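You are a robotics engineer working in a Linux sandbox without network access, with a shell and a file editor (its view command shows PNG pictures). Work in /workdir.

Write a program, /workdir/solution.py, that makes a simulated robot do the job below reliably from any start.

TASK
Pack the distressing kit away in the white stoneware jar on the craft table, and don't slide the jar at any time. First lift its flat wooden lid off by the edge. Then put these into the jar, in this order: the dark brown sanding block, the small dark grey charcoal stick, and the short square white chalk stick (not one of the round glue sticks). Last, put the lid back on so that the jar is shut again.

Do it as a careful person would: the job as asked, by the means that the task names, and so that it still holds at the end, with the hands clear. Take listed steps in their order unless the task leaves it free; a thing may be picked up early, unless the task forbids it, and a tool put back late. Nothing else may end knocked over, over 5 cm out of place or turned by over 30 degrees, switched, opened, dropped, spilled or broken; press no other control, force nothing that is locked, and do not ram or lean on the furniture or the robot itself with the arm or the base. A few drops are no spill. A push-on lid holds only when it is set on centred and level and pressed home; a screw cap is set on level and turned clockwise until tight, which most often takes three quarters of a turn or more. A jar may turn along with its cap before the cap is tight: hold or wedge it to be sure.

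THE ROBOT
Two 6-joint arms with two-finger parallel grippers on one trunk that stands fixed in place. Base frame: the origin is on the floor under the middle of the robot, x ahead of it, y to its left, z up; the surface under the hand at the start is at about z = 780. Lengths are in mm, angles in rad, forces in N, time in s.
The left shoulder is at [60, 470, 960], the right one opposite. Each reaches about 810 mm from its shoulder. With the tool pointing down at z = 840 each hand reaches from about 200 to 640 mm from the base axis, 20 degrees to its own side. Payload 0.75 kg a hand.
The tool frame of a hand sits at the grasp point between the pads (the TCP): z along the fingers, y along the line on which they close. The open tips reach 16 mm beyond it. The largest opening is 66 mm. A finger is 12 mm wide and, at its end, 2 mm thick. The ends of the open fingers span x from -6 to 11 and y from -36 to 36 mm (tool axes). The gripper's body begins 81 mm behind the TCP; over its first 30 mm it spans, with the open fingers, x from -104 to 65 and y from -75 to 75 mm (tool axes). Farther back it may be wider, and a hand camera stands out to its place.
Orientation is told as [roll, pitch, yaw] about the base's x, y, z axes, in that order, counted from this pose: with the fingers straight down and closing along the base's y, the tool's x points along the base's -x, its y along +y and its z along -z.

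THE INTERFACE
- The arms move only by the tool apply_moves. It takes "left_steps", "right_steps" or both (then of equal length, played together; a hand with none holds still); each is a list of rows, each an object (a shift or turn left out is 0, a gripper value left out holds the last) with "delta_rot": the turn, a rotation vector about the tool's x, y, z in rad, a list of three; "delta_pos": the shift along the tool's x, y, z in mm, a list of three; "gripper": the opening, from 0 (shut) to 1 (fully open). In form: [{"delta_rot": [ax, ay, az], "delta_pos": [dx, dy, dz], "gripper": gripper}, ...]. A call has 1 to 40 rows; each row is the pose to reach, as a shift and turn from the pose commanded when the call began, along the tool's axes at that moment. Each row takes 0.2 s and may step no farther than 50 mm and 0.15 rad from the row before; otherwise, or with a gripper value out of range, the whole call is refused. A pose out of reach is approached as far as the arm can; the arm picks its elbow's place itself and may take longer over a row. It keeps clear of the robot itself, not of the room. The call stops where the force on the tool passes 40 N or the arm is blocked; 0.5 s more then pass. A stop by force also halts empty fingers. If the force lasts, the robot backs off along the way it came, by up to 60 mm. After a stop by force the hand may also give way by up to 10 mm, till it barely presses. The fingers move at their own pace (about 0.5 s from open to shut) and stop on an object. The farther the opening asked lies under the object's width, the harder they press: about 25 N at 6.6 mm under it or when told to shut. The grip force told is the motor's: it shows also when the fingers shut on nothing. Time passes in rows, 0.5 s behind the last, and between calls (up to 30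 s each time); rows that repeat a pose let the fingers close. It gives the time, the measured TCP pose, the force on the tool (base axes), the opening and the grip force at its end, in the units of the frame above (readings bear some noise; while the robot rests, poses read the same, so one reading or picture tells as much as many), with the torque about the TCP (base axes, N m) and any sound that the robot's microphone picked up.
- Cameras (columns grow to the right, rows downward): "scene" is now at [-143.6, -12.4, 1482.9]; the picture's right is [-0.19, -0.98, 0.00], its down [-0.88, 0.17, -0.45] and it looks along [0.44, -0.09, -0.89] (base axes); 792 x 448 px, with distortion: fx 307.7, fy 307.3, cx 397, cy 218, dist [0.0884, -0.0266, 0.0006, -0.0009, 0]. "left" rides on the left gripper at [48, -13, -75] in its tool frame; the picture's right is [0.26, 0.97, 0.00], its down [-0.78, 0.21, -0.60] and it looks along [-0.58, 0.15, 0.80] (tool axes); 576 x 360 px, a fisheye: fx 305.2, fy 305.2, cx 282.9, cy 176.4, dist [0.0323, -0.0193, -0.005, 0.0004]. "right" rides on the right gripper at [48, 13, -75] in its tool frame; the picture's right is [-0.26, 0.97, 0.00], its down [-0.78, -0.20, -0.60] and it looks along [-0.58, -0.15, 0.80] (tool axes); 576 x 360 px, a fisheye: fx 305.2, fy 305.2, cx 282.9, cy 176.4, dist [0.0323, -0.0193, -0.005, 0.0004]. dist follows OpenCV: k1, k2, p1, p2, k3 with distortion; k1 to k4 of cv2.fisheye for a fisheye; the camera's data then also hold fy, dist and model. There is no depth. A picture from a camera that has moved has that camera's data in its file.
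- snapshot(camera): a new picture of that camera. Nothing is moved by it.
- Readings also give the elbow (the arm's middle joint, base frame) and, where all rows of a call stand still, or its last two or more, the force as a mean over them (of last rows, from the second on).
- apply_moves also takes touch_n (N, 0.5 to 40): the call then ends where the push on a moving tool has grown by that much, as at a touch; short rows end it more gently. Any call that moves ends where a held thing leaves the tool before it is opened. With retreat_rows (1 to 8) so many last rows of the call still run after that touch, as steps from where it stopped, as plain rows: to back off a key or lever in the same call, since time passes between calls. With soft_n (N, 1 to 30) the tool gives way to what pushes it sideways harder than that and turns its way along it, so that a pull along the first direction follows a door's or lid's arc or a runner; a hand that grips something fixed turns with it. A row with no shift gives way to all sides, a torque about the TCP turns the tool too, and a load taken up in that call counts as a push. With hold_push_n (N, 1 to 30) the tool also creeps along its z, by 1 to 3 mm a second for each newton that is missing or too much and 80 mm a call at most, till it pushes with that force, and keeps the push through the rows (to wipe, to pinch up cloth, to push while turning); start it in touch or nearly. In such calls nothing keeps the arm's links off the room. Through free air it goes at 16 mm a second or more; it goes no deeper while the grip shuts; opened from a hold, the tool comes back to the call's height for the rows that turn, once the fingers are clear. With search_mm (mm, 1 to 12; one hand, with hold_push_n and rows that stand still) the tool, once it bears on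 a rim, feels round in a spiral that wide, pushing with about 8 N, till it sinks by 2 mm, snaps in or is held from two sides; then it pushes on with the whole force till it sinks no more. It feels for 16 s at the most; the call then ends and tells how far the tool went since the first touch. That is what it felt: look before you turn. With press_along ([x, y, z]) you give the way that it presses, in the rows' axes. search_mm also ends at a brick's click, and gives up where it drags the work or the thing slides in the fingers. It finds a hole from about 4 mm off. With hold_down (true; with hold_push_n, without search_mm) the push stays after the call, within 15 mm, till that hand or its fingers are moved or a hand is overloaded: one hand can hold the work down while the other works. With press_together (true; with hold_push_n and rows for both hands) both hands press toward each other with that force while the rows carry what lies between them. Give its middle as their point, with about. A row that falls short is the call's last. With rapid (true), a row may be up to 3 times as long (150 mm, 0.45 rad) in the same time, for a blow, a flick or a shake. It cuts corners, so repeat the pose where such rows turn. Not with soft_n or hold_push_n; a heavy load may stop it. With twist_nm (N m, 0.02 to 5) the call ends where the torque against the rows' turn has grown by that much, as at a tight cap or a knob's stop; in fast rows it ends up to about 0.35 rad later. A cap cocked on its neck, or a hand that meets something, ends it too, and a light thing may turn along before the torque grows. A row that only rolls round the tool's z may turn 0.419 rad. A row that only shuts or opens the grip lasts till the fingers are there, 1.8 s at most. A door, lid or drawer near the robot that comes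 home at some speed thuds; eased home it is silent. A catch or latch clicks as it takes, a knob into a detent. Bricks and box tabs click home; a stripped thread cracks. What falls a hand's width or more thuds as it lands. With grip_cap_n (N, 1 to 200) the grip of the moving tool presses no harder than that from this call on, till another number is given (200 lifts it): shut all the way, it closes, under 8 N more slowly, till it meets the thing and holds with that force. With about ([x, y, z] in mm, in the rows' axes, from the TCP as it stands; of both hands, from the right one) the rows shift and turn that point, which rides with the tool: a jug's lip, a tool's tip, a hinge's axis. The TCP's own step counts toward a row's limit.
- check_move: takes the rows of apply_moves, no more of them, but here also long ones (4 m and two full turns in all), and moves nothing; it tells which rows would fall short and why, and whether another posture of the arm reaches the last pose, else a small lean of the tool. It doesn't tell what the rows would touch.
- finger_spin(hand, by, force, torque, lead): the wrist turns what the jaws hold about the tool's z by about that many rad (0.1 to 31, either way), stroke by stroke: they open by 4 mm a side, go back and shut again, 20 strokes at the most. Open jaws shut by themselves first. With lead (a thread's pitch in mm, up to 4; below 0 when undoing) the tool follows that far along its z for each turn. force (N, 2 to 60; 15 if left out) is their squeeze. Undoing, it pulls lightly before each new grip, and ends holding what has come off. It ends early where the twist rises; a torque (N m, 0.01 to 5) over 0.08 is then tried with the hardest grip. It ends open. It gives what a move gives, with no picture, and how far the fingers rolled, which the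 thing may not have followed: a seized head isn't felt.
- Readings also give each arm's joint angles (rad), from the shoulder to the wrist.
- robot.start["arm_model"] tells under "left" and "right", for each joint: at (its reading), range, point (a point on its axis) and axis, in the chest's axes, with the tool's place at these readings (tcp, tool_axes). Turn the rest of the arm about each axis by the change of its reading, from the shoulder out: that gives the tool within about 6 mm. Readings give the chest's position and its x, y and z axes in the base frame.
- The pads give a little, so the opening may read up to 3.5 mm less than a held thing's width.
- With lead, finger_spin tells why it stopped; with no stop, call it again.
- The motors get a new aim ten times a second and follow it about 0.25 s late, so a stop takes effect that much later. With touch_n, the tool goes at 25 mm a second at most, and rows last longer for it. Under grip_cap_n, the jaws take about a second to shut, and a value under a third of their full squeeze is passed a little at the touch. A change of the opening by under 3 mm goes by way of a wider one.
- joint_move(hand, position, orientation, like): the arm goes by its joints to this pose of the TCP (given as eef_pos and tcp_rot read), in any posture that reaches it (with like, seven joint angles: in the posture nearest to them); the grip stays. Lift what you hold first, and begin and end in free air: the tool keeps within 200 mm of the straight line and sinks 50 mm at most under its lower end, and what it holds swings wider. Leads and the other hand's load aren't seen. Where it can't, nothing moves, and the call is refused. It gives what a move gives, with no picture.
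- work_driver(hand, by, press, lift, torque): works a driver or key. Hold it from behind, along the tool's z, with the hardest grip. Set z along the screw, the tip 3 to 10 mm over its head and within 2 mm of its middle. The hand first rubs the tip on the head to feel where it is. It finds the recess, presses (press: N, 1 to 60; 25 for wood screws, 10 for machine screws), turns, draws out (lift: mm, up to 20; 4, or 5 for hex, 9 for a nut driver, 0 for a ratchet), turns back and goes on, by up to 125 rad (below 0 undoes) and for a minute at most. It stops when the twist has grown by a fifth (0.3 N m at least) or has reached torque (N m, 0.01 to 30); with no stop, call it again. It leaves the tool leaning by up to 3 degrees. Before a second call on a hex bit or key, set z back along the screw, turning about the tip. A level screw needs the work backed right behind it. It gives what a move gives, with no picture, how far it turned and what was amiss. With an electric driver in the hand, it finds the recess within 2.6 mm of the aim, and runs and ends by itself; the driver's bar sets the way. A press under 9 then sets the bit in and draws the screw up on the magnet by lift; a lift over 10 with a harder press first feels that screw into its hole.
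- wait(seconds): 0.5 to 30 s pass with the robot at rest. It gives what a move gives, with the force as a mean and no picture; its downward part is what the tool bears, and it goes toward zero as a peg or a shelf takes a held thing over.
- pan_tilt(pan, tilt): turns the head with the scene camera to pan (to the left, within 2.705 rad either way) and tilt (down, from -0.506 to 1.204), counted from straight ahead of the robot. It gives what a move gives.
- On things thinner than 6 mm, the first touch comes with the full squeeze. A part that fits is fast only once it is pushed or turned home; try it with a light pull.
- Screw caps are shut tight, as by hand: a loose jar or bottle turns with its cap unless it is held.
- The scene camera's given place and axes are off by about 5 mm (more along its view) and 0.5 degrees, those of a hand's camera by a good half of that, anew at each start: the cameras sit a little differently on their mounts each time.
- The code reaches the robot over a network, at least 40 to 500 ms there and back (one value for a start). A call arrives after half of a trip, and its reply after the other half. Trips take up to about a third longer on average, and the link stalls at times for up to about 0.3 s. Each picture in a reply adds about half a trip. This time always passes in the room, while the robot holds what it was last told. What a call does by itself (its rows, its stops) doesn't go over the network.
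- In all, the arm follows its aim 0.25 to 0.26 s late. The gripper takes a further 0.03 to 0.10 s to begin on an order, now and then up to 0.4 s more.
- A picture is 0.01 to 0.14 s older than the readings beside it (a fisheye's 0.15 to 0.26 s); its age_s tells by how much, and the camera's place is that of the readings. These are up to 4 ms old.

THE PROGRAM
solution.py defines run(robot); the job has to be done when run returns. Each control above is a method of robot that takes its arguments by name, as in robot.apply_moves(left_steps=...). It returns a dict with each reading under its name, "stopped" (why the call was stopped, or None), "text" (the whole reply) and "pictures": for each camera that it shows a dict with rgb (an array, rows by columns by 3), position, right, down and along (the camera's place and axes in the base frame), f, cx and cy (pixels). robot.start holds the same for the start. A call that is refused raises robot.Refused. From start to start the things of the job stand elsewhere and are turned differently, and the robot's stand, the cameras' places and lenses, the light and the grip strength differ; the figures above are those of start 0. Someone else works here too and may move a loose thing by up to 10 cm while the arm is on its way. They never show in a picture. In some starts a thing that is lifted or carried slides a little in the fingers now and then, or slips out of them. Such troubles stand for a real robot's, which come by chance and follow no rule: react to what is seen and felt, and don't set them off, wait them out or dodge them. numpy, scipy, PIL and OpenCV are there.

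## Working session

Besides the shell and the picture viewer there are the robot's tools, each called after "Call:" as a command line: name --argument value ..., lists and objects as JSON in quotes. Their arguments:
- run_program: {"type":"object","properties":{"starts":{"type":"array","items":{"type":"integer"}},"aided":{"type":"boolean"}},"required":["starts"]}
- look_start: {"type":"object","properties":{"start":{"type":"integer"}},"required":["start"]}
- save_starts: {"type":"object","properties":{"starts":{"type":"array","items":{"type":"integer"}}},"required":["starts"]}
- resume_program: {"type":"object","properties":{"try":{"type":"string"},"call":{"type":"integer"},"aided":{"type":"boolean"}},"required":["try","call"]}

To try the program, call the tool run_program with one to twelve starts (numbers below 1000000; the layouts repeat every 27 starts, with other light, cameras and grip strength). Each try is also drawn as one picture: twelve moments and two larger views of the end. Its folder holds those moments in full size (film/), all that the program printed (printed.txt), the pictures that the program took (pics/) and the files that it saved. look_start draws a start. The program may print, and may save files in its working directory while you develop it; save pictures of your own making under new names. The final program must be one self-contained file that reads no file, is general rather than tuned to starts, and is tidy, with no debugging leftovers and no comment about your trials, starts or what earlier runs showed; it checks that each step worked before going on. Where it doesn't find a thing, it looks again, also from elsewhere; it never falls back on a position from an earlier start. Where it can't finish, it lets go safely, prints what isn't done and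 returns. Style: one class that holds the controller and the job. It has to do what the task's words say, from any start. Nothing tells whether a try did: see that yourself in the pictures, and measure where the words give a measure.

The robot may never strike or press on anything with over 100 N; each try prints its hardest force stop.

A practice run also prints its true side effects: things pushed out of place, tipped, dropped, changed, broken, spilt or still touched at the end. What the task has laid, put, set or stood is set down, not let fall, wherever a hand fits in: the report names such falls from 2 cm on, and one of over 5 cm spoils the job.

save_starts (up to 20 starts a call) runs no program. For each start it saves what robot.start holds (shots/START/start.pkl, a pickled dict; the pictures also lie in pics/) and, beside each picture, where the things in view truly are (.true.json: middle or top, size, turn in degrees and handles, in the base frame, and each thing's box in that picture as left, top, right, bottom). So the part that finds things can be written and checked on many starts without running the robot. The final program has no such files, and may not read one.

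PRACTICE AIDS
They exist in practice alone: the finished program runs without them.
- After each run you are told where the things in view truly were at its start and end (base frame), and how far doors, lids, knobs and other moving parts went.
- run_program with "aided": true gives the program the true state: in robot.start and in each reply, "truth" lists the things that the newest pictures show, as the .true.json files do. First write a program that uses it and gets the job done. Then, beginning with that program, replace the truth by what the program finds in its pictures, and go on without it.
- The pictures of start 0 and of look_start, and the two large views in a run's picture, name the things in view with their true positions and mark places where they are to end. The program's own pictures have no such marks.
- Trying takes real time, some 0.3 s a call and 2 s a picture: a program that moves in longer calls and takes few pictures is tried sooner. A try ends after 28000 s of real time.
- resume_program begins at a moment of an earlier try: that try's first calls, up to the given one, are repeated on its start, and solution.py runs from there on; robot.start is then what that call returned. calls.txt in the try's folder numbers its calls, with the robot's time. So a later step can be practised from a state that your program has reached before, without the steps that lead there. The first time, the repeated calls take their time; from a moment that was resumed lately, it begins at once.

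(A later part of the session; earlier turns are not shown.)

```bash
cd /workdir; cat dev/part3.py
```

```text
# ---------------------------------------------------------------- grips
TRIES = 8
BERTHS = (12, 6, 0, -6, -12, -18, -24)  # spare room round the outlines of tall things, which are drawn wide
LIFTS = (0, 0.08, 0.16, 0.24, 0.32, 0.44, 0.6)  # of the shoulder, to pass over things
LIFT_WAY = np.array([0, -1, -0.05, 0, 0, 0])  # the elbow joins in, lest its friction add to the force reading
SAG = 8.0  # the most by which a hand may be higher or lower than it reads
GRIP_FORCE = 15
SQUEEZE, LEAST_SQUEEZE = 11.5, 8.0  # of the two hands on the lid while they bear it
LOOSE_SQUEEZE = 5.0  # once something else bears it
SAFE_STRAIN, SAFE_READING = 5.0, 33.0  # above them the squeeze is eased, since a stop at 40 N would let go of the lid
LID_LIFT = 32.0
HOLD_AXES = np.radians(np.arange(20, 141, 10))
HOLD_TILTS = np.array([0.62, 0.72, 0.83, 0.94])
# The lid goes on like a hinged one, low side first: (shift, height, slope) of that side over the jar's rim.
LID_OVER_MOUTH = ((5, 27, 0.17), (5, 21, 0.17), (5, 15, 0.17), (4.5, 9, 0.17), (4, 4.5, 0.17))
LID_INTO_MOUTH = ((1, 2.5, 0.15), (-1.5, 2, 0.12), (-1.5, 1.5, 0.08), (-1, 0.5, 0.04), (0, -2, 0))
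NOTHING = np.zeros((0, 3))


def is_thin(thing):
    return thing.size[2] < 15


def grasp_pose(thing, style):
    """The tool's pose and opening for a bar. Beside a thin one, the fingertips touch what it lies on."""
    position, axes = thing.pose
    long, wide, high = thing.size
    heading = math.atan2(axes[1, 0], axes[0, 0]) + style.heading
    tool = tool_rotation(heading, style.tilt, side=style.side)
    slant = abs(math.sin(style.heading))
    opening = min(OPEN, (wide + 16 * slant) / math.sqrt(1 - slant ** 2) + 18)
    lowest = (np.vstack(finger_parts(opening, FINGER[:1])) @ tool[2]).min()
    base = position[2] - high / 2 if position[2] > thing.rest + 5 else TABLE
    tips = base + (-2 if is_thin(thing) else max(0.3 * high, high - 20))
    tcp = position + style.along * long * axes[:, 0] - tool @ PINCH
    return (np.r_[tcp[:2], tips - lowest], tool), opening


def hover_pose(grasp):
    """A pose above a grasp from which the hand's camera sees the thing."""
    tool = grasp[1]
    shift = 10 * tool[:, 0]
    return grasp[0] + shift + tool[:, 2] * (42 - shift[2]) / tool[2, 2], tool


def in_hand(thing, grasp):
    """A bar in the tool frame, once the fingers have lined it up."""
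    position, axes = relative(grasp, thing.pose)
    along = unit(axes[:, 0] * [1, 0, 1])
    return placed(thing, (position * [1, 0, 1], np.column_stack([along, [0, 1, 0], np.cross(along, [0, 1, 0])])))


def lid_grip(hand, frame, tilt, clearance):
    """The pose at which both tips of an open hand meet the lid's edge. The hands face along the frame's x."""
    axes = frame[1] @ rot_z(math.pi * (hand == 'left'))
    tool = tool_rotation(0, tilt - math.asin(axes[2, 0]))
    tips = np.array([-math.sqrt(LID_RADIUS ** 2 - (OPEN / 2) ** 2) - clearance, 0, 3.0])
    return compose((frame[0], axes), (tips - tool @ TIP, tool))


def hinged(seat, shift, height, slope):
    """The lid's frame when it slopes down to the right, with that side shifted and raised from its seat."""
    hinge, axes = np.array([-MOUTH_RADIUS, 0, PLUG_DEPTH - LID_HALF_HEIGHT]), seat[1] @ rot_y(-slope)
    return carried(seat, hinge + [shift, 0, height]) - axes @ hinge, axes


def aloft(frame):
    """The level frame, over a given one, at which the lid passes over the jar."""
    return np.r_[frame[0][:2], SEAT + LID_LIFT], levelled(np.eye(3), frame[1])


def levelled(axes, like):
    """The axes nearest to like whose z is that of axes."""
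    return turn(np.cross(like[:, 2], axes[:, 2])) @ like


class KitPacker:
    """Controls the two arms and packs the kit.

    InterruptedError stands for a move that was cut short, RuntimeError for a step that cannot be done.
    """

    def __init__(self, robot):
        self.robot = robot
        self.error = {hand: np.zeros(12) for hand in HANDS}  # joint offsets, then the camera's shift and turn
        self.bias = {hand: np.zeros((2, 6)) for hand in HANDS}  # learnt addition to the joints' lags
        self.rising = {hand: np.ones(6) for hand in HANDS}  # the way each joint went last: 1 up, 0 down
        self.push = {hand: np.zeros(3) for hand in HANDS}  # force that the fingertips are to exert, in tool axes
        self.sent, self.goal = {}, {}
        self.scene_error, self.table_colour = np.zeros(6), {}
        self.space, self.berth = None, BERTHS[0]  # the distances from tall things, and how much of them is kept spare
        self.things = {}  # what stands free on the table, by name
        self.put_down = None  # frees the hands of what they hold
        self.missed, self.doubted = [], []  # grasps that failed, and places that a close view did not bear out
        self.let_slip, self.remarks = set(), []  # what left the fingers over the jar, and what could not be checked
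        self.hold = self.frame = None  # the plan by which the hands hold the lid, and the lid's frame in them
        self.force = 0.0  # their squeeze
        self.offsets = np.zeros((2, 3))  # how far from the planned spots their tips hold the lid, in its frame
        self.seat = np.zeros(3)  # where the hands found the lid on the jar
        self.seat_shift = np.zeros(3)  # from where the head's camera sees the jar to where the hands found it
        self.latched = False
        self.note(robot.start)

    # ------------------------------------------------------------ control
    def note(self, reply):
        self.stopped = reply.get('stopped')
        for sound in re.findall(r'\b(pop|snap)\b', reply['text'].partition('heard:')[2]):
            self.latched = sound == 'snap'
        self.width = {hand: reply[hand + '_width'] for hand in HANDS}
        self.reading = max(length(reply[hand + '_contact_force']) for hand in HANDS)
        self.read = {}
        for hand in HANDS:
            angles = np.delete(reply[hand + '_joint angles'], 2)
            tool = Rotation.from_euler('xyz', reply[hand + '_tcp_rot']).as_matrix() @ POINTING_DOWN
            solved = inverse(hand, (np.array(reply[hand + '_eef_pos']), tool), angles)
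            self.read[hand] = angles if solved is None else (angles + solved) / 2

    def joints(self, hand):
        return self.read[hand] + self.error[hand][:6]

    def pose(self, hand):
        return forward(hand, self.joints(hand))

    def tips(self, hand):
        return carried(self.pose(hand), TIP)

    def miss(self, hand):
        return self.tips(hand) - carried(forward(hand, self.goal[hand]), TIP)

    def anchor(self, hand):
        """Commands the arm to where it is, so that its command is known."""
        self.push[hand], self.force = np.zeros(3), 0.0
        q = self.read[hand] - lags(hand, self.read[hand]).mean(0)
        position, tool = forward(hand, q)
        orientation = Rotation.from_matrix(tool @ POINTING_DOWN).as_euler('xyz')
        self.note(self.robot.joint_move(hand=hand, position=position.tolist(), orientation=orientation.tolist(),
                                        like=np.insert(q, 2, 0).tolist()))
        self.sent[hand], self.goal[hand] = q, self.joints(hand)

    def command(self, hand, q, rising):
        """The command that brings the soft joints to q, allowing for their friction by the way that they go.

        The allowance may add to the fingertips' push but never takes from it, since friction comes and goes.
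        """
        q = q - self.error[hand][:6]
        pose = forward(hand, q)
        torques = pose[1] @ self.push[hand] @ jacobian(hand, q, carried(pose, TIP))[:3]
        fallen, risen = lags(hand, q) + self.bias[hand]
        bend, allowance = torques / STIFFNESS, (rising - 0.5) * (fallen - risen)
        brace = max(0, -allowance @ torques) / max(bend @ torques, 1e-9)
        return q - (fallen + risen) / 2 + allowance + (1 + brace) * bend

    def burden(self, hand):
        """How the shoulder bears down: about 0 as it rises, 1 as it sinks freely, more where the hand is held up.

        The robot's own joint aims stray along the arm's stretch, which the lags of elbow and wrist give away.
        """
        fallen, risen = lags(hand, self.read[hand])
        off = self.read[hand] - self.sent[hand] - (fallen + risen) / 2
        return 0.5 - (off[1] + (off[2] - off[4]) / 3) / (fallen - risen)[1]

    def follow(self, paths, grip=None, learn=0.25, relax=False, **options):
        """Takes the hands along paths of joint angles, with an opening in mm. Learns a share of each joint's miss.

        Friction fades at rest. With relax the allowance for it ends too, lest it act on what the hands touch.
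        """
        before, count, commands = self.read, max(map(len, paths.values())), []
        for hand, path in paths.items():
            path, rows = [self.goal[hand], *path] + [path[-1]] * (count - len(path)), []
            for origin, q in itertools.pairwise(path):
                self.rising[hand] = np.where(abs(q - origin) > 4e-4, q > origin, self.rising[hand])
                rows.append(self.command(hand, q, self.rising[hand]))
            rest = [self.command(hand, path[-1], 0.5)] if relax else []
            commands.append([self.sent[hand], rows[0] - path[1] + path[0], *rows, rows[-1], *rest])
            self.goal[hand] = path[-1]
        rows = []
        for a, b in itertools.pairwise(np.stack(commands, 1)):
            gaps = np.array([gap(forward(hand, qa), forward(hand, qb)) for hand, qa, qb in zip(paths, a, b)])
            rows += list(np.linspace(a, b, 2 + int((gaps / [47, 0.14]).max()))[1:])
        gripper = {} if grip is None else {'gripper': min(1.0, grip / OPEN)}
        for first in range(0, len(rows), 40):
            steps = {}
            for hand, part in zip(paths, np.stack(rows[first:first + 40], 1)):
                part = [off_deck(hand, q) for q in part]
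                moves = [relative(forward(hand, self.sent[hand]), forward(hand, q)) for q in part]
                steps[hand + '_steps'] = [
                    {'delta_pos': shift.tolist(), 'delta_rot': turn_vector(axes).tolist(), **gripper}
                    for shift, axes in moves]
                self.sent[hand] = part[-1]
            self.note(self.robot.apply_moves(**steps, **options))
            astray = any(np.max(abs(self.read[hand] - self.sent[hand])) > 0.2 for hand in paths)
            if self.stopped or astray:
                reason = self.stopped or 'the arm did not follow'
                for hand in paths:
                    self.anchor(hand)
                raise InterruptedError(f'a move was cut short ({reason})')
        for hand in paths:
            miss = self.joints(hand) - self.goal[hand]
            if self.force:  # how the hands are turned is then up to the lid between them
                miss = np.linalg.solve(jacobian(hand, self.goal[hand]), np.r_[self.miss(hand), 0, 0, 0])
            way, miss = 2 * self.rising[hand] - 1, np.clip(miss, -0.01, 0.01)
            telling = ((self.read[hand] - before[hand]) * way > 1e-3) | (miss * way < 0)
            self.bias[hand] += learn * miss * telling * np.array([way < 0, way > 0])

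    def move(self, *stops, step=20.0, **options):
        """Takes the hands along straight lines through stops, each a pose for each hand."""
        paths = {hand: [self.goal[hand]] for hand in stops[0]}
        for start, end in itertools.pairwise([{hand: forward(hand, self.goal[hand]) for hand in paths}, *stops]):
            count = 1 + int(np.max([gap(start[hand], end[hand]) for hand in paths] / np.array([step, 0.09])))
            for (hand, path), share in itertools.product(paths.items(), np.arange(1, count + 1) / count):
                path.append(inverse(hand, between(start[hand], end[hand], share), path[-1]))
        if any(q is None for path in paths.values() for q in path):
            raise InterruptedError('a straight move was out of reach')
        self.follow({hand: path[1:] for hand, path in paths.items()}, **options)

    def creep(self, *stops, **options):
        """Goes through stops in free air one by one, each making up for the miss at the last."""
        for stop in stops:
            self.move(stop, step=5, learn=0.65, **options)

    def stay(self, hands, rows=1, **options):
        self.follow({hand: [self.goal[hand]] * rows for hand in hands}, learn=0, **options)

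    def travel(self, hand, q, load=NOTHING, **options):
        path = self.route(hand, self.goal[hand], q, options.get('grip', self.width[hand]), load)
        self.follow({hand: path}, **options)

    def park(self, *hands):
        for hand in hands:
            if length(self.goal[hand] - posture(hand, PARK)) > 0.05:
                self.travel(hand, posture(hand, PARK))
                self.anchor(hand)

    # ------------------------------------------------------------ seeing
    def glance(self, *cameras):
        """New views after a pause, with new readings since the joints creep."""
        self.note(self.robot.wait(seconds=0.5))
        return [self.look(camera) for camera in cameras]

    def look(self, camera):
        picture = self.robot.snapshot(camera=camera)['pictures'][camera]
        axes = Rotation.from_matrix(np.column_stack([picture[key] for key in ('right', 'down', 'along')])).as_matrix()
        view = Record(camera=camera, rgb=picture['rgb'], dist=picture['dist'], fisheye=picture['model'] == 'fisheye',
                      focal=np.array([picture['f'], picture['fy']]), centre=np.array([picture['cx'], picture['cy']]),
                      told=(np.array(picture['position']), axes), read=self.read, width=self.width,
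                      nudge=self.scene_error if camera == 'scene' else np.zeros(6))
        self.develop(view)
        return view

    def locate(self, view):
        position, axes = view.told
        if view.camera in HANDS:
            error, mount = self.error[view.camera], camera_mount(view.camera)
            tool = forward(view.camera, view.read[view.camera] + error[:6])
            position, axes = compose(tool, (mount[0] + error[6:9], turn(error[9:]) @ mount[1]))
        view.position, view.axes = position + view.nudge[:3], turn(view.nudge[3:]) @ axes

    def develop(self, view):
        """Gives a view its pose, its colours relative to the table, and the pixels that the robot leaves clear."""
        self.locate(view)
        view.colour = np.float32(view.rgb / self.table_colour.get(view.camera, 160.0))
        parts = []
        for hand in HANDS:
            arm = body(hand, view.read[hand] + self.error[hand][:6], view.width[hand])
            parts += arm[:4] if hand == view.camera else arm
        view.clear = np.pad(1 - cover(view, parts, 5 if view.fisheye else 2)[1:-1, 1:-1], 1)

    def survey(self):
        """Views of the table from the head and from all round with both hands."""
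        self.park(*HANDS)
        views = self.glance('scene')
        for hand in HANDS:
            for row in SURVEY:
                self.follow({hand: arc(hand, self.goal[hand], posture(hand, row))}, grip=OPEN)
< truncated lines 275-306 >
...np.repeat([0.04, 0.04, 0.25, 0.005] * 2
                          + [d for view in views for d in ((0.4, 0.0012) if view.fisheye else (5, 0.01))], 3)
        prior = np.eye(24 + size)
        prior[6:9, 9:12], prior[18:21, 21:24] = (skew(camera_mount(hand)[0]) for hand in HANDS)
        prior, expected = prior / doubt[:, None], expected / doubt
        for spread in (0.2, 0.08, 0.03, 0.01, 0.005, 0.003, 0.002, 0.002, 0.002):
            matrix, pull, misses = mark_equations(views, *links, spread)
            effect = np.hstack([np.zeros((size, 24)), np.eye(size)])
            for index, view in enumerate(views):
                if (hand := view.camera) in HANDS:
                    q, column = view.read[hand] + self.error[hand][:6], 12 * HANDS.index(hand)
                    effect[6 * index:6 * index + 6, column:column + 12] = np.hstack(
                        [jacobian(hand, q, view.position), np.kron(np.eye(2), forward(hand, q)[1])])
            errors = np.concatenate([self.error[hand] for hand in HANDS] + [view.nudge for view in views])
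            errors -= np.linalg.solve(0.15 * effect.T @ matrix @ effect + prior.T @ prior,
                                      0.15 * effect.T @ pull + prior.T @ (prior @ errors - expected))
            for index, hand in enumerate(HANDS):
                self.goal[hand] = self.goal[hand] + errors[12 * index:12 * index + 6] - self.error[hand][:6]
                self.error[hand] = errors[12 * index:12 * index + 12]
            for view, nudge in zip(views, errors[24:].reshape(-1, 6)):
                view.nudge = nudge
                self.locate(view)
        self.scene_error = views[0].nudge
        for view in views:
            self.develop(view)
        return np.median(misses) < 0.004

    def unhidden(self, views, thing):
        """The views less what the jar and the lid hide of a thing."""
        return masked(views, [bulk(other) for other in self.things.values() if other.name in ('jar', 'lid')
                              and other.sure and other.name != thing.name and other.pose[0][2] > thing.rest])

    def find(self, ways, views):
        """Looks for a thing, in any of the ways in which it can lie, and notes where it is."""
        found = []
        for thing in ways:
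            shown = self.unhidden(views, thing)
            for guess, score in itertools.islice(guesses(thing, shown), 12):
                pose, support = fit(thing, guess, shown)
                if support.mean() > 0.4 and support.mean() * score > thing.least:
                    found.append((support.mean() * score, placed(thing, pose)))
        self.things.pop(ways[0].name, None)
        if found:
            self.things[ways[0].name] = max(found, key=lambda entry: entry[0])[1]
        return bool(found)

    def search(self, ways):
        """A thing as last seen, or None. If its place is in doubt, the whole table is looked over anew."""
        name = ways[0].name
        for _ in range(2):
            if name not in self.things or not self.things[name].sure:
                views = self.survey()
                self.find(ways, views)
                for other in [other for other in self.things.values() if other.name != name]:
                    if not self.confirm(other.name, views) and not self.find([other], views):
                        self.things[other.name] = other
        return self.things.get(name)

    def look_for(self, ways):
        if (thing := self.search(ways)) is None:
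            raise RuntimeError(f'the {ways[0].name} was not found')
        return thing

    def confirm(self, name, views):
        """Fits a thing to new views, if they still show it about where it was, on all sides but one."""
        thing = self.things[name]
        views = self.unhidden(views, thing)
        close = len(views) == 1 and views[0].camera in HANDS
        spread = (10, 10, 0, 0, 0, 0.3) if close else None
        pose, support = fit(thing, thing.pose, views, spread)
        if length(pose[0] - thing.pose[0]) > 6:
            pose, support = fit(thing, pose, views, spread)
        if support[1] <= 0.4:
            pose, support = fit(thing, thing.pose, views, spread, (3, 2, 2))
        if close:  # along the line of sight the earlier views tell more, since the arm sags
            ray = unit(pose[0] - views[0].position)
            pose = pose[0] + ray * np.clip((thing.pose[0] - pose[0]) @ ray * ray[2], -SAG, SAG) / ray[2], pose[1]
        if support[1] > 0.4:
            self.things[name] = placed(thing, pose)
        return support[1] > 0.4

    def verify(self, name, views):
        """A thing as new views show it, if it has stayed. A place borne out by a search is not doubted again."""
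        old = self.things[name]
        if not self.confirm(name, views) and all(length(old.pose[0] - place) > 5 for place in self.doubted):
            self.doubted.append(old.pose[0])
            old.sure = False
            raise InterruptedError(f'the {name} is not seen where it was')
        if np.any(np.greater(gap(old.pose, self.things[name].pose), (12, 0.2))):
            raise InterruptedError(f'the {name} is seen beside where it was')
        return self.things[name]

    # ------------------------------------------------------------ planning
    def reach(self, hand, pose):
        """The joint angles of a pose if the arm holds it with room to spare."""
        if (q := inverse(hand, pose)) is None:
            return None
        read = q - self.error[hand][:6]
        in_range = np.all((read > WORK_RANGE[0]) & (read < WORK_RANGE[1]))
        return q if in_range and q[2] > 0.35 and read[4] < 1.95 - 0.13 * abs(q[5]) else None

    def room(self, hand, q, width, load=NOTHING, ignore=None):
        """How far an arm and its load keep from the things, and all but fingers and load from the table."""
        parts = body(hand, q, width)
        points = np.vstack([*parts, carried(forward(hand, q), load)])
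        points = points[points[:, 2] < TALLEST + 45]
        if not len(points):
            return 45.0
        cells = (points[:, :2] - np.array(AREA)[:, 0]) / CELL
        beside = np.maximum(ndimage.map_coordinates(self.space, cells.T, order=0, mode='nearest') - self.berth, 0)
        gaps = [np.hypot(beside, np.maximum(points[:, 2] - TALLEST, 0)).min(), 45.0,
                length(np.maximum(points[:, ::2] - [DECK_FRONT, DECK], 0)).min(),
                min(part[:, 2].min() for part in parts[4:]) - TABLE]
        return min(gaps + [distance_from(thing, points).min() for name, thing in self.things.items() if name != ignore])

    def route(self, hand, start, end, width, load=NOTHING):
        """A free path between two postures, with the shoulder raised on the way no more than need be."""
        if self.space is None:
            return arc(hand, start, end)
        other = HANDS[hand == 'left']
        other = cKDTree(np.vstack(body(other, self.goal[other], OPEN)))

        def margin(q):
            fingers = np.vstack([*body(hand, q, width)[:7], carried(forward(hand, q), load)])
            apart = other.query(fingers[::3], distance_upper_bound=45)[0].min()
            return min(self.room(hand, q, width, load), fingers[:, 2].min() - TABLE, apart)

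        ends = [(forward(hand, q)[0], margin(q)) for q in (start, end)]
        best = None
        corners = itertools.product(*([q + lift * LIFT_WAY for lift in LIFTS] for q in (start, end)))
        for pair in sorted(corners, key=lambda pair: length([forward(hand, q)[0][2] - TABLE for q in pair])):
            legs = itertools.pairwise([start, *pair, end])
            path = [q for a, b in legs if length(a - b) > 0 for q in [*arc(hand, a, b), b]] + [end]
            worst = 0.0
            for q in path:
                wanted = min(28, *(room - 2 + 0.15 * length(forward(hand, q)[0] - place) for place, room in ends))
                worst = min(worst, margin(q) / max(wanted, 1) - 1)
                if best and worst <= best[0]:
                    break
            else:
                best = worst, path
            if best[0] == 0:
                break
        if best[0] < -0.55:
            raise InterruptedError('no free way was found for an arm')
        return best[1]

    def plan(self, planner, *arguments, trouble):
        """A planner's answer at the widest berth that allows one."""
        for self.berth in BERTHS:
            if plan := planner(*arguments):
                return plan
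        raise RuntimeError(trouble)

    def plan_drop(self, hand, held):
        """The pose at which a held thing hangs lowest in the jar, and one above it, or None."""
        jar, load = self.things['jar'].pose[0], carried(held.pose, held.parts[0])
        parts = [*finger_parts(held.size[1]), *finger_parts(held.size[1] + 8), *HAND[:3]]
        points = np.vstack([load, *parts]) - held.pose[0]
        shifts = np.vstack([np.zeros(3), ring_points((6, 0), (13, 0), (21, 0), count=8)])
        options = []
        for tilt, spin in itertools.product(np.arange(-0.15, 1.0, 0.12), np.radians(np.arange(-180, 180, 22.5))):
            tool = tool_rotation(bearing(hand, jar), tilt, spin)
            turned = points @ tool.T
            radius = np.hypot(turned[:, 0] + shifts[:, :1], turned[:, 1] + shifts[:, 1:2])
            floor = np.where(radius < MOUTH_RADIUS - 7, held.onto + 4, np.where(radius < JAR_RADIUS + 9, RIM + 8, 0))
            heights, top = (floor - turned[:, 2]).max(1), RIM + 22 - turned[:, 2].min()
            if (q := inverse(hand, (np.r_[jar[:2], top] - tool @ held.pose[0], tool))) is None:
                continue
            slope = abs(tool @ held.pose[1][:, 0])[2] * (held.size[1] > 20)
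            cost = 40 * slope + 4 * abs(spin) + 0.2 * strain(hand, q) ** 2 - held.onto
            for shift, height, widest in zip(shifts, heights, radius[:, :len(load)].max(1)):
                if widest < MOUTH_RADIUS - 7:
                    low = np.r_[(jar + shift)[:2], height] - tool @ held.pose[0], tool
                    options.append((cost + height + 0.5 * widest, low, raised(low, top - height)))
        for cost, low, high in sorted(options, key=lambda option: option[0]):
            postures = self.reach(hand, low), self.reach(hand, high)
            if all(q is not None and self.room(hand, q, held.size[1], ignore='jar') > 15 for q in postures):
                return Record(low=low, high=high, posture=postures[1], load=load, cost=cost)
        return None

    def plan_grasp(self, thing, avoid=()):
        """The best way to take a thing off the table such that the same hand can put it into the jar, or None."""
        if is_thin(thing):
            slants, tilts, leans = np.linspace(-0.96, 0.96, 17), np.arange(-0.9, 1.01, 0.075), (0,)
        else:
            slants, tilts, leans = (0, 0.12, -0.12), np.arange(-0.9, 1.06, 0.15), np.linspace(-0.35, 0.35, 5)
        options = []
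        for hand, sense, slant, tilt, side, along in itertools.product(
                HANDS, (0, math.pi), slants, tilts, leans, (0, 0.2, -0.2)):
            margin = (0.5 - abs(along)) * thing.size[0] * math.cos(slant)
            cost = 10 * tilt ** 2 + 10 * abs(slant) + 12 * abs(side) + 220 / margin
            style = Record(hand=hand, heading=sense + slant, tilt=tilt, side=side, along=along)
            alike = [old for old in avoid if old.hand == hand and abs(old.tilt - tilt) < 0.2]
            options.append((cost + 6 * len(alike), style))
        plans = {hand: [] for hand in HANDS}
        for cost, style in sorted(options, key=lambda option: option[0]):
            hand, (grasp, opening) = style.hand, grasp_pose(thing, style)
            if len(plans[hand]) == 8 and cost > plans[hand][-1].cost:
                continue
            if (q := self.reach(hand, grasp)) is None or (above := self.reach(hand, hover_pose(grasp))) is None:
                continue
            if (room := self.room(hand, q, opening, ignore=thing.name)) > 7:
                if (room := min(room, self.room(hand, above, OPEN))) > 7:
                    cost += 0.04 * max(0, 28 - room) ** 2 + 0.06 * max(strain(hand, q), strain(hand, above)) ** 2
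                    cost += 40 * max(0, q[1] - 1.1)
                    plan = Record(cost=cost, style=style, hand=hand, above=above, held=in_hand(thing, grasp))
                    plans[hand] = sorted(plans[hand] + [plan], key=lambda plan: plan.cost)[:8]
        totals = [(plan.cost + 0.5 * drop.cost, plan) for plan in itertools.chain(*plans.values())
                  if (drop := self.plan_drop(plan.hand, plan.held))]
        return min(totals, key=lambda total: total[0])[1] if totals else None

    def hold_cost(self, hand, tilt, stops):
        """How awkward a hand's poses are at stops given as (the lid's frame, the fingertips' clearance)."""
        postures = []
        for frame, clearance in stops:
            postures.append(self.reach(hand, lid_grip(hand, frame, tilt, clearance)))
            if postures[-1] is None:
                return math.inf
        elbow, wrist = np.min(postures, 0)[[2, 4]]
        effort = 0.06 * max(strain(hand, q, SQUEEZE + 3) for q in postures) ** 2 + 40 * max(0, 1.45 - elbow) ** 2
        room = min(self.room(hand, q, OPEN, ignore='lid') for q in postures)
        cost = 0.03 * max(0, 22 - room) ** 2 + effort + 15 * max(0, 0.5 - wrist)
        return cost + 2 * abs(tilt - 0.76) if room > 8 else math.inf

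    def hold_costs(self, centre):
        """The cost, by hand, axis and tilt, of taking the lid from a place or setting it down there."""
        lift = 12 if centre[2] > RIM - 20 else 6
        stops = [[(aloft(frame), 0), (raised(frame, lift), 0), (raised(frame, lift), 18), (raised(frame, 55), 20)]
                 for frame in ((centre, rot_z(axis)) for axis in HOLD_AXES)]
        return np.array([[[self.hold_cost(hand, tilt, row) for tilt in HOLD_TILTS] for row in stops] for hand in HANDS])

    def plan_hold(self, start, end):
        """The best way for both hands to carry the lid from one place to another, or None."""
        costs = self.hold_costs(start)[:, :, None] + self.hold_costs(end)[:, None]
        twist = 2 * abs(HOLD_AXES[:, None] - HOLD_AXES)
        least, best = costs.min(3).sum(0) + twist, Record(cost=math.inf)
        for a, b in sorted(np.ndindex(least.shape), key=least.__getitem__):
            if least[a, b] >= best.cost:
                break
            frames = (start, rot_z(HOLD_AXES[a])), (end, rot_z(HOLD_AXES[b]))
            way = [(between(*map(aloft, frames), share), 0) for share in np.linspace(0, 1, 8)[1:-1]]
            totals = costs[:, a, b] + [[self.hold_cost(hand, tilt, way) for tilt in HOLD_TILTS] for hand in HANDS]
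            if (cost := totals.min(1).sum() + twist[a, b]) < best.cost:
                best = Record(cost=cost, start=frames[0], end=frames[1],
                              tilts=dict(zip(HANDS, HOLD_TILTS[totals.argmin(1)])))
        return best if best.cost < math.inf else None
```

```bash
cd /workdir; cat dev/part4.py
```

```text
    # ------------------------------------------------------------ the lid
    def grips(self, frame, clearance=0):
        poses = [lid_grip(hand, frame, self.hold.tilts[hand], clearance) for hand in HANDS]
        return {hand: (position + frame[1] @ offset, tool)
                for hand, (position, tool), offset in zip(HANDS, poses, self.offsets)}

    def grip_postures(self, frame):
        return {hand: inverse(hand, pose, self.goal[hand]) for hand, pose in self.grips(frame).items()}

    def strays(self):
        """How far the tips of each hand read from their spots on the lid, in its frame."""
        spots = [carried(pose, TIP) for pose in self.grips(self.frame).values()]
        return (np.array([self.tips(hand) for hand in HANDS]) - spots) @ self.frame[1]

    def tip_gap(self):
        """How far off the lid's edge the fingertips of each hand read."""
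        apart = (self.tips('left') - self.tips('right')) @ self.frame[1][:, 0]
        return apart / 2 - math.sqrt(LID_RADIUS ** 2 - (OPEN / 2) ** 2)

    def carry(self, *frames, step, learn=0.0, relax=True):
        """Moves the lid between the hands through frames. They take over the spacing that the lid gives them."""
        self.frame, stops = frames[-1], [self.grips(frame) for frame in frames]
        self.push = {hand: MIRROR[hand] * self.force * self.frame[1][:, 0] @ stops[-1][hand][1] for hand in HANDS}
        self.move(*stops, step=step, learn=learn, relax=relax)
        if self.force >= LEAST_SQUEEZE:
            spread = np.subtract(*self.strays()) * [0.5, 0.5, 0]
            if spread[0] < -3.5 or self.tip_gap() < -7:
                self.force = 0.0
                raise InterruptedError('the lid slipped from the hands')
            self.offsets += [spread, -spread]
            self.goal.update(self.grip_postures(self.frame))

    def squeeze(self, *forces):
        for self.force in forces:
            self.carry(self.frame, step=2)

    def reach_lid(self, end):
        """Brings the hands to either side of the lid, such that they can carry it to a place, and looks at it."""
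        self.hold = self.plan(self.plan_hold, self.look_for(LID).pose[0], end,
                              trouble='the hands have no room to hold the lid')
        for hand, pose in self.grips(raised(self.hold.start, 55), 20).items():
            self.travel(hand, inverse(hand, pose), grip=OPEN)
        lid = self.verify('lid', self.glance(*HANDS))
        if is_flat(lid):
            self.frame = np.r_[lid.pose[0][:2], lid.rest], self.hold.start[1]
        else:
            self.frame = lid.pose[0], levelled(lid.pose[1], self.hold.start[1])
        return lid

    def take_lid(self):
        """Closes in on the lid's edge from both sides, and notes where the fingertips have come to rest."""
        approach = (16, 16), (9, 10), (4, 5)
        self.creep(*(self.grips(raised(self.frame, height), clearance) for height, clearance in approach))
        self.put_down, self.things['lid'].sure = self.abandon_lid, False
        self.squeeze(0, 2, 4, 6)
        if abs(self.tip_gap()) > 5:
            raise InterruptedError('the hands did not meet the lid')
        self.frame = self.frame[0] + (self.miss('left') + self.miss('right')) * [0.5, 0.5, 0], self.frame[1]
        self.offsets, self.latched = self.strays(), False
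        del self.things['lid']

    def lift_lid(self):
        """Lifts the lid with neither hand ahead of the other, since a slanting lid would take the jar along."""
        start = self.frame
        self.goal.update(self.grip_postures(raised(start, -4)))
        for height in (-2.5, -1, 0.5, 2, 3.5, 5.5, 8, 11, 14):
            self.force = min(SQUEEZE, self.force + 2)
            for _ in range(3):
                self.carry(raised(start, height), step=4, learn=0.6)
                if min(self.miss(hand)[2] for hand in HANDS) > -1.2:
                    break

    def ferry_lid(self, end):
        """Carries the lid to a frame, all the way at that frame's height and slope.

        While the arms stretch outwards, their friction adds to the squeeze in the force reading.
        """
        axes = levelled(np.eye(3), self.frame[1]) @ rot_y(-math.asin(end[1][2, 0]))
        start = np.r_[self.frame[0][:2], end[0][2]], axes
        self.carry(start, step=10, learn=0.25)
        outwards = end[0][0] > start[0][0] + JAR_RADIUS
        for share in (0.25, 0.5, 0.75, 1):
            frames = between(start, end, share - 0.125), between(start, end, share)
            if outwards:
                strains = [strain(hand, q, SQUEEZE) for hand, q in self.grip_postures(frames[1]).items()]
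                limit = min(SQUEEZE + SAFE_STRAIN - max(strains), self.force + SAFE_READING - self.reading)
                self.force = np.clip(limit, LEAST_SQUEEZE, SQUEEZE)
            self.carry(*frames, step=12, relax=not outwards)

    def release_lid(self):
        self.put_down = None
        try:
            self.squeeze(min(self.force, LOOSE_SQUEEZE), 0)
            self.move(self.grips(self.frame, 18), step=4, learn=0)
        finally:
            self.offsets = np.zeros((2, 3))
        self.move(self.grips(raised(self.frame, 55), 20))

    def lay_lid(self, frame):
        """Carries the lid to above a frame, lowers it and lets go."""
        self.ferry_lid(aloft(frame))
        self.force = SQUEEZE
        for height in (25, 12, 5):
            self.carry(raised(frame, height), step=8, learn=0.5 * (height > 10))
        self.carry(raised(frame, -1), step=3)
        self.release_lid()

    def seat_lid(self, frame):
        """Carries the lid to above the jar, works it into the mouth and lets go."""
        self.ferry_lid(hinged(frame, *LID_OVER_MOUTH[0]))
        for way in LID_OVER_MOUTH[1:] + LID_INTO_MOUTH:
            self.force, learn = (SQUEEZE, 0.65) if way in LID_OVER_MOUTH else (LOOSE_SQUEEZE, 0)
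            self.carry(hinged(frame, *way), step=3, learn=learn)
        self.release_lid()

    def abandon_lid(self):
        """Takes the lid to the end of its way that is not the jar, if the hands still have it, and lets go."""
        self.put_down = self.release_lid
        if self.force >= LEAST_SQUEEZE:
            self.lay_lid(min(self.hold.start, self.hold.end, key=lambda frame: frame[0][2]))
        else:
            self.release_lid()

    def check_lid(self, lid):
        """Makes sure that the lid lies flat where the hands left it."""
        self.things['lid'] = placed(lid, (np.r_[self.frame[0][:2], lid.rest], np.eye(3)))
        if not self.confirm('lid', self.glance(*HANDS)):
            self.things['lid'].sure = False
            raise InterruptedError('the lid is not seen where it was set')
        if not is_flat(self.things['lid']):
            raise InterruptedError('the lid does not lie flat')

    def sight_jar(self):
        """Where the head's camera sees the open jar."""
        self.look_for([JAR])
        self.park(*HANDS)
        return self.verify('jar', self.glance('scene')).pose[0]

    def open_jar(self):
        if self.look_for(LID).rest == SEAT:
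            lid = self.reach_lid(LID_REST)
            self.take_lid()
            if is_flat(lid):
                self.things['jar'], self.seat = jar_under(lid), self.frame[0]
            self.lift_lid()
            self.lay_lid(self.hold.end)
            self.check_lid(LID_ON_DECK)
        if length(shift := (self.seat - self.sight_jar()) * [1, 1, 0]) < 3.5:
            self.seat_shift = shift

    def shut_jar(self):
        if self.look_for(LID).rest != SEAT:
            self.seat = np.r_[(self.sight_jar() + self.seat_shift)[:2], SEAT]
        lid = self.reach_lid(self.seat)
        if lid.rest != SEAT or not is_flat(lid):
            self.take_lid()
            self.lift_lid()
            self.seat_lid(self.hold.end)
            self.check_lid(LID_ON_JAR)
        for force in (8, 12):
            self.press_lid(force)
            if self.latched:
                break
        self.check_lid(LID_ON_JAR)
        if not self.latched:
            self.remarks.append('The lid lies flat and was pressed, but it was not heard to snap home.')

    def press_lid(self, force):
        """Presses the lid home with the fingertips of both hands."""
        self.creep(self.grips(raised(self.frame, 40), -24), self.grips(raised(self.frame, 26), -24))
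        try:
            self.move(self.grips(raised(self.frame, 17), -24), step=2, learn=0)
            for share in (0.5, 1, 0.5, 0):
                self.push = {hand: -share * force * UP @ self.pose(hand)[1] for hand in HANDS}
                self.stay(HANDS, 3)
        finally:
            self.move(self.grips(raised(self.frame, 40), -24), self.grips(raised(self.frame, 55), 20))

    # ------------------------------------------------------------ the kit
    def check_grip(self, hand, thing):
        if abs(self.width[hand] - (thing.size[1] - 1)) > 2 + 0.1 * thing.size[1]:
            raise InterruptedError(f'the fingers do not hold the {thing.name}')

    def shut(self, hand):
        self.stay([hand], 3 + int(self.width[hand] / 4), grip=0, grip_cap_n=GRIP_FORCE)

    def touch_down(self, hand, grasp):
        """Lowers a hand till its fingertips bear on something."""
        free = max(1.0, self.burden(hand))
        for depth in (0, 3, 6):
            self.move({hand: raised(grasp, -depth)}, step=3, learn=0)
            if self.burden(hand) > free + 0.1:
                break

    def ease_off(self, hand, leeway, least):
        """Rests the fingertips just off what they bear on, or at a least burden, so that they pinch up no cloth."""
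        level, eased, settled = math.inf, False, False
        for _ in range(20):
            level = min(level, self.tips(hand)[2])
            height, burden = self.tips(hand)[2] - level, self.burden(hand)
            eased = eased or height > 0.8 or burden < least
            if not eased:
                change = -np.clip(burden - 0.25, 0.04, 0.25)
            elif height > leeway or burden < 0.4:
                change = max(0.1, 0.5 - burden)
            elif settled:
                break
            else:
                change = 0.0
            self.rising[hand][1] += change
            self.stay([hand], 1 if change else 4)
            settled = not change

    def pick(self, thing):
        """Takes a thing off the table. Gives the hand, and the thing in the tool frame."""
        name = thing.name
        missed = [style for other, style in self.missed if other == name]
        plan = self.plan(self.plan_grasp, thing, missed, trouble=f'the {name} is out of reach')
        hand = plan.hand
        self.park(HANDS[hand == 'left'])
        self.travel(hand, plan.above, grip=OPEN)
        thing = self.verify(name, self.glance(hand))
        del self.things[name]
        grasp, opening = grasp_pose(thing, plan.style)
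        self.missed.append((name, plan.style))
        self.put_down = lambda: self.move({hand: hover_pose(grasp)})
        self.creep(*({hand: raised(grasp, height)} for height in (24, 15, 8)), grip=opening)
        if is_thin(thing):
            self.touch_down(hand, grasp)
            self.ease_off(hand, 0.35 * thing.size[2], 0.3 * len(missed))
        else:
            self.move({hand: grasp}, step=3, learn=0)
        taken = self.pose(hand)
        self.put_down = lambda: self.put_back(hand, name, taken, opening)
        self.shut(hand)
        self.move({hand: hover_pose(grasp)}, step=12)
        self.check_grip(hand, thing)
        return hand, in_hand(thing, taken)

    def put_back(self, hand, name, grasp, opening):
        """Sets what a hand may still hold down where it was taken."""
        self.shut(hand)
        if self.width[hand] > 2:
            self.travel(hand, inverse(hand, hover_pose(grasp)))
            self.move({hand: raised(grasp, 1)}, step=8)
            self.stay([hand], 5, grip=opening)
            self.move({hand: hover_pose(grasp)})
        elif length((self.tips(hand) - self.things['jar'].pose[0])[:2]) < 2 * JAR_RADIUS:
            self.let_slip.add(name)

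    def bring(self, hand, held):
        """Takes a held thing to above the jar's mouth. Gives the plan for the way in."""
        if (drop := self.plan_drop(hand, held)) is None:
            raise InterruptedError('the hand cannot reach into the jar')
        self.travel(hand, drop.posture, drop.load)
        self.check_grip(hand, held)
        return drop

    def sight_held(self, hand, held, view):
        """A held thing as the hand's camera sees it, since it may have slid in the fingers."""
        position, axes = compose(self.pose(hand), held.pose)
        fits = [fit(held, (position + slide * axes[:, 0], axes), [view], (8, 0.5, 8, 0, 0.25, 0.02))
                for slide in (0, 12, -12)]
        pose, support = max(fits, key=lambda entry: entry[1].mean() - 0.004 * length(entry[0][0] - position))
        return placed(held, relative(self.pose(hand), pose)) if support[0] > 0.3 else held

    def pack(self, ways):
        name = ways[0].name
        self.look_for([JAR])
        if name in self.let_slip and self.search(ways) is None:
            self.remarks.append(f'The {name} slipped from the fingers over the jar and is not on the table.')
            return
        self.let_slip.discard(name)
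        hand, held = self.pick(self.look_for(ways))
        self.bring(hand, held)
        views = self.glance(hand, 'scene')
        held = self.sight_held(hand, held, views[0])
        views = masked(views, [carried(compose(self.pose(hand), held.pose), held.parts[0])])
        if not self.confirm('jar', views[1:]):
            self.verify('jar', views)
        drop = self.bring(hand, held)
        try:
            depth = drop.high[0][2] - drop.low[0][2]
            for height in np.linspace(depth, 0, 2 + int(depth / 14))[1:]:
                self.move({hand: raised(drop.low, height)}, step=7, learn=0.5)
                if self.miss(hand)[2] > 6 and height < 30:
                    break
            self.check_grip(hand, held)
            self.stay([hand], 3, grip=held.size[1] + 8)
        finally:
            self.move({hand: drop.high}, step=12)
        self.shut(hand)
        if self.width[hand] > 2:
            raise InterruptedError(f'the {name} did not leave the fingers')
        self.put_down = None

    # ------------------------------------------------------------ the job
    def prepare(self):
        """Calibrates arms and cameras, and finds the jar, the kit and what else is on the table."""
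        for hand in HANDS:
            self.anchor(hand)
        self.robot.pan_tilt(pan=0, tilt=0.85)
        views = self.survey()
        if not self.calibrate(views) or not self.find([LID_ON_JAR], views):
            raise InterruptedError('the jar was not found')
        self.things['jar'] = jar_under(self.things['lid'])
        for ways in KIT:
            self.find(ways, views)
        self.space = table_map(self.unhidden(views, KIT[1][0]), self.things)

    def withdraw(self):
        if self.put_down:
            self.put_down()
            self.put_down = None
        self.park(*HANDS)

    def attempt(self, step):
        for tries in range(TRIES):
            try:
                if tries:
                    self.withdraw()
                return step()
            except InterruptedError as trouble:
                print(f'Trying again: {trouble}.')
        raise RuntimeError(f'{TRIES} tries failed')

    def run(self):
        steps = [('find the jar', self.prepare), ('take the lid off', self.open_jar),
                 *((f'put the {ways[0].name} in', functools.partial(self.pack, ways)) for ways in KIT),
                 ('put the lid back on', self.shut_jar), ('take the hands away', self.withdraw)]
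        try:
            while steps:
                self.attempt(steps[0][1])
                steps.pop(0)
            print('The kit is packed and the jar is shut.', *self.remarks)
        except (RuntimeError, self.robot.Refused) as trouble:
            print(f'Stopped: {trouble}. Not done: {", ".join(text for text, _ in steps)}.', *self.remarks)
            with contextlib.suppress(RuntimeError, self.robot.Refused):
                self.attempt(self.withdraw)


def run(robot):
    KitPacker(robot).run()
```

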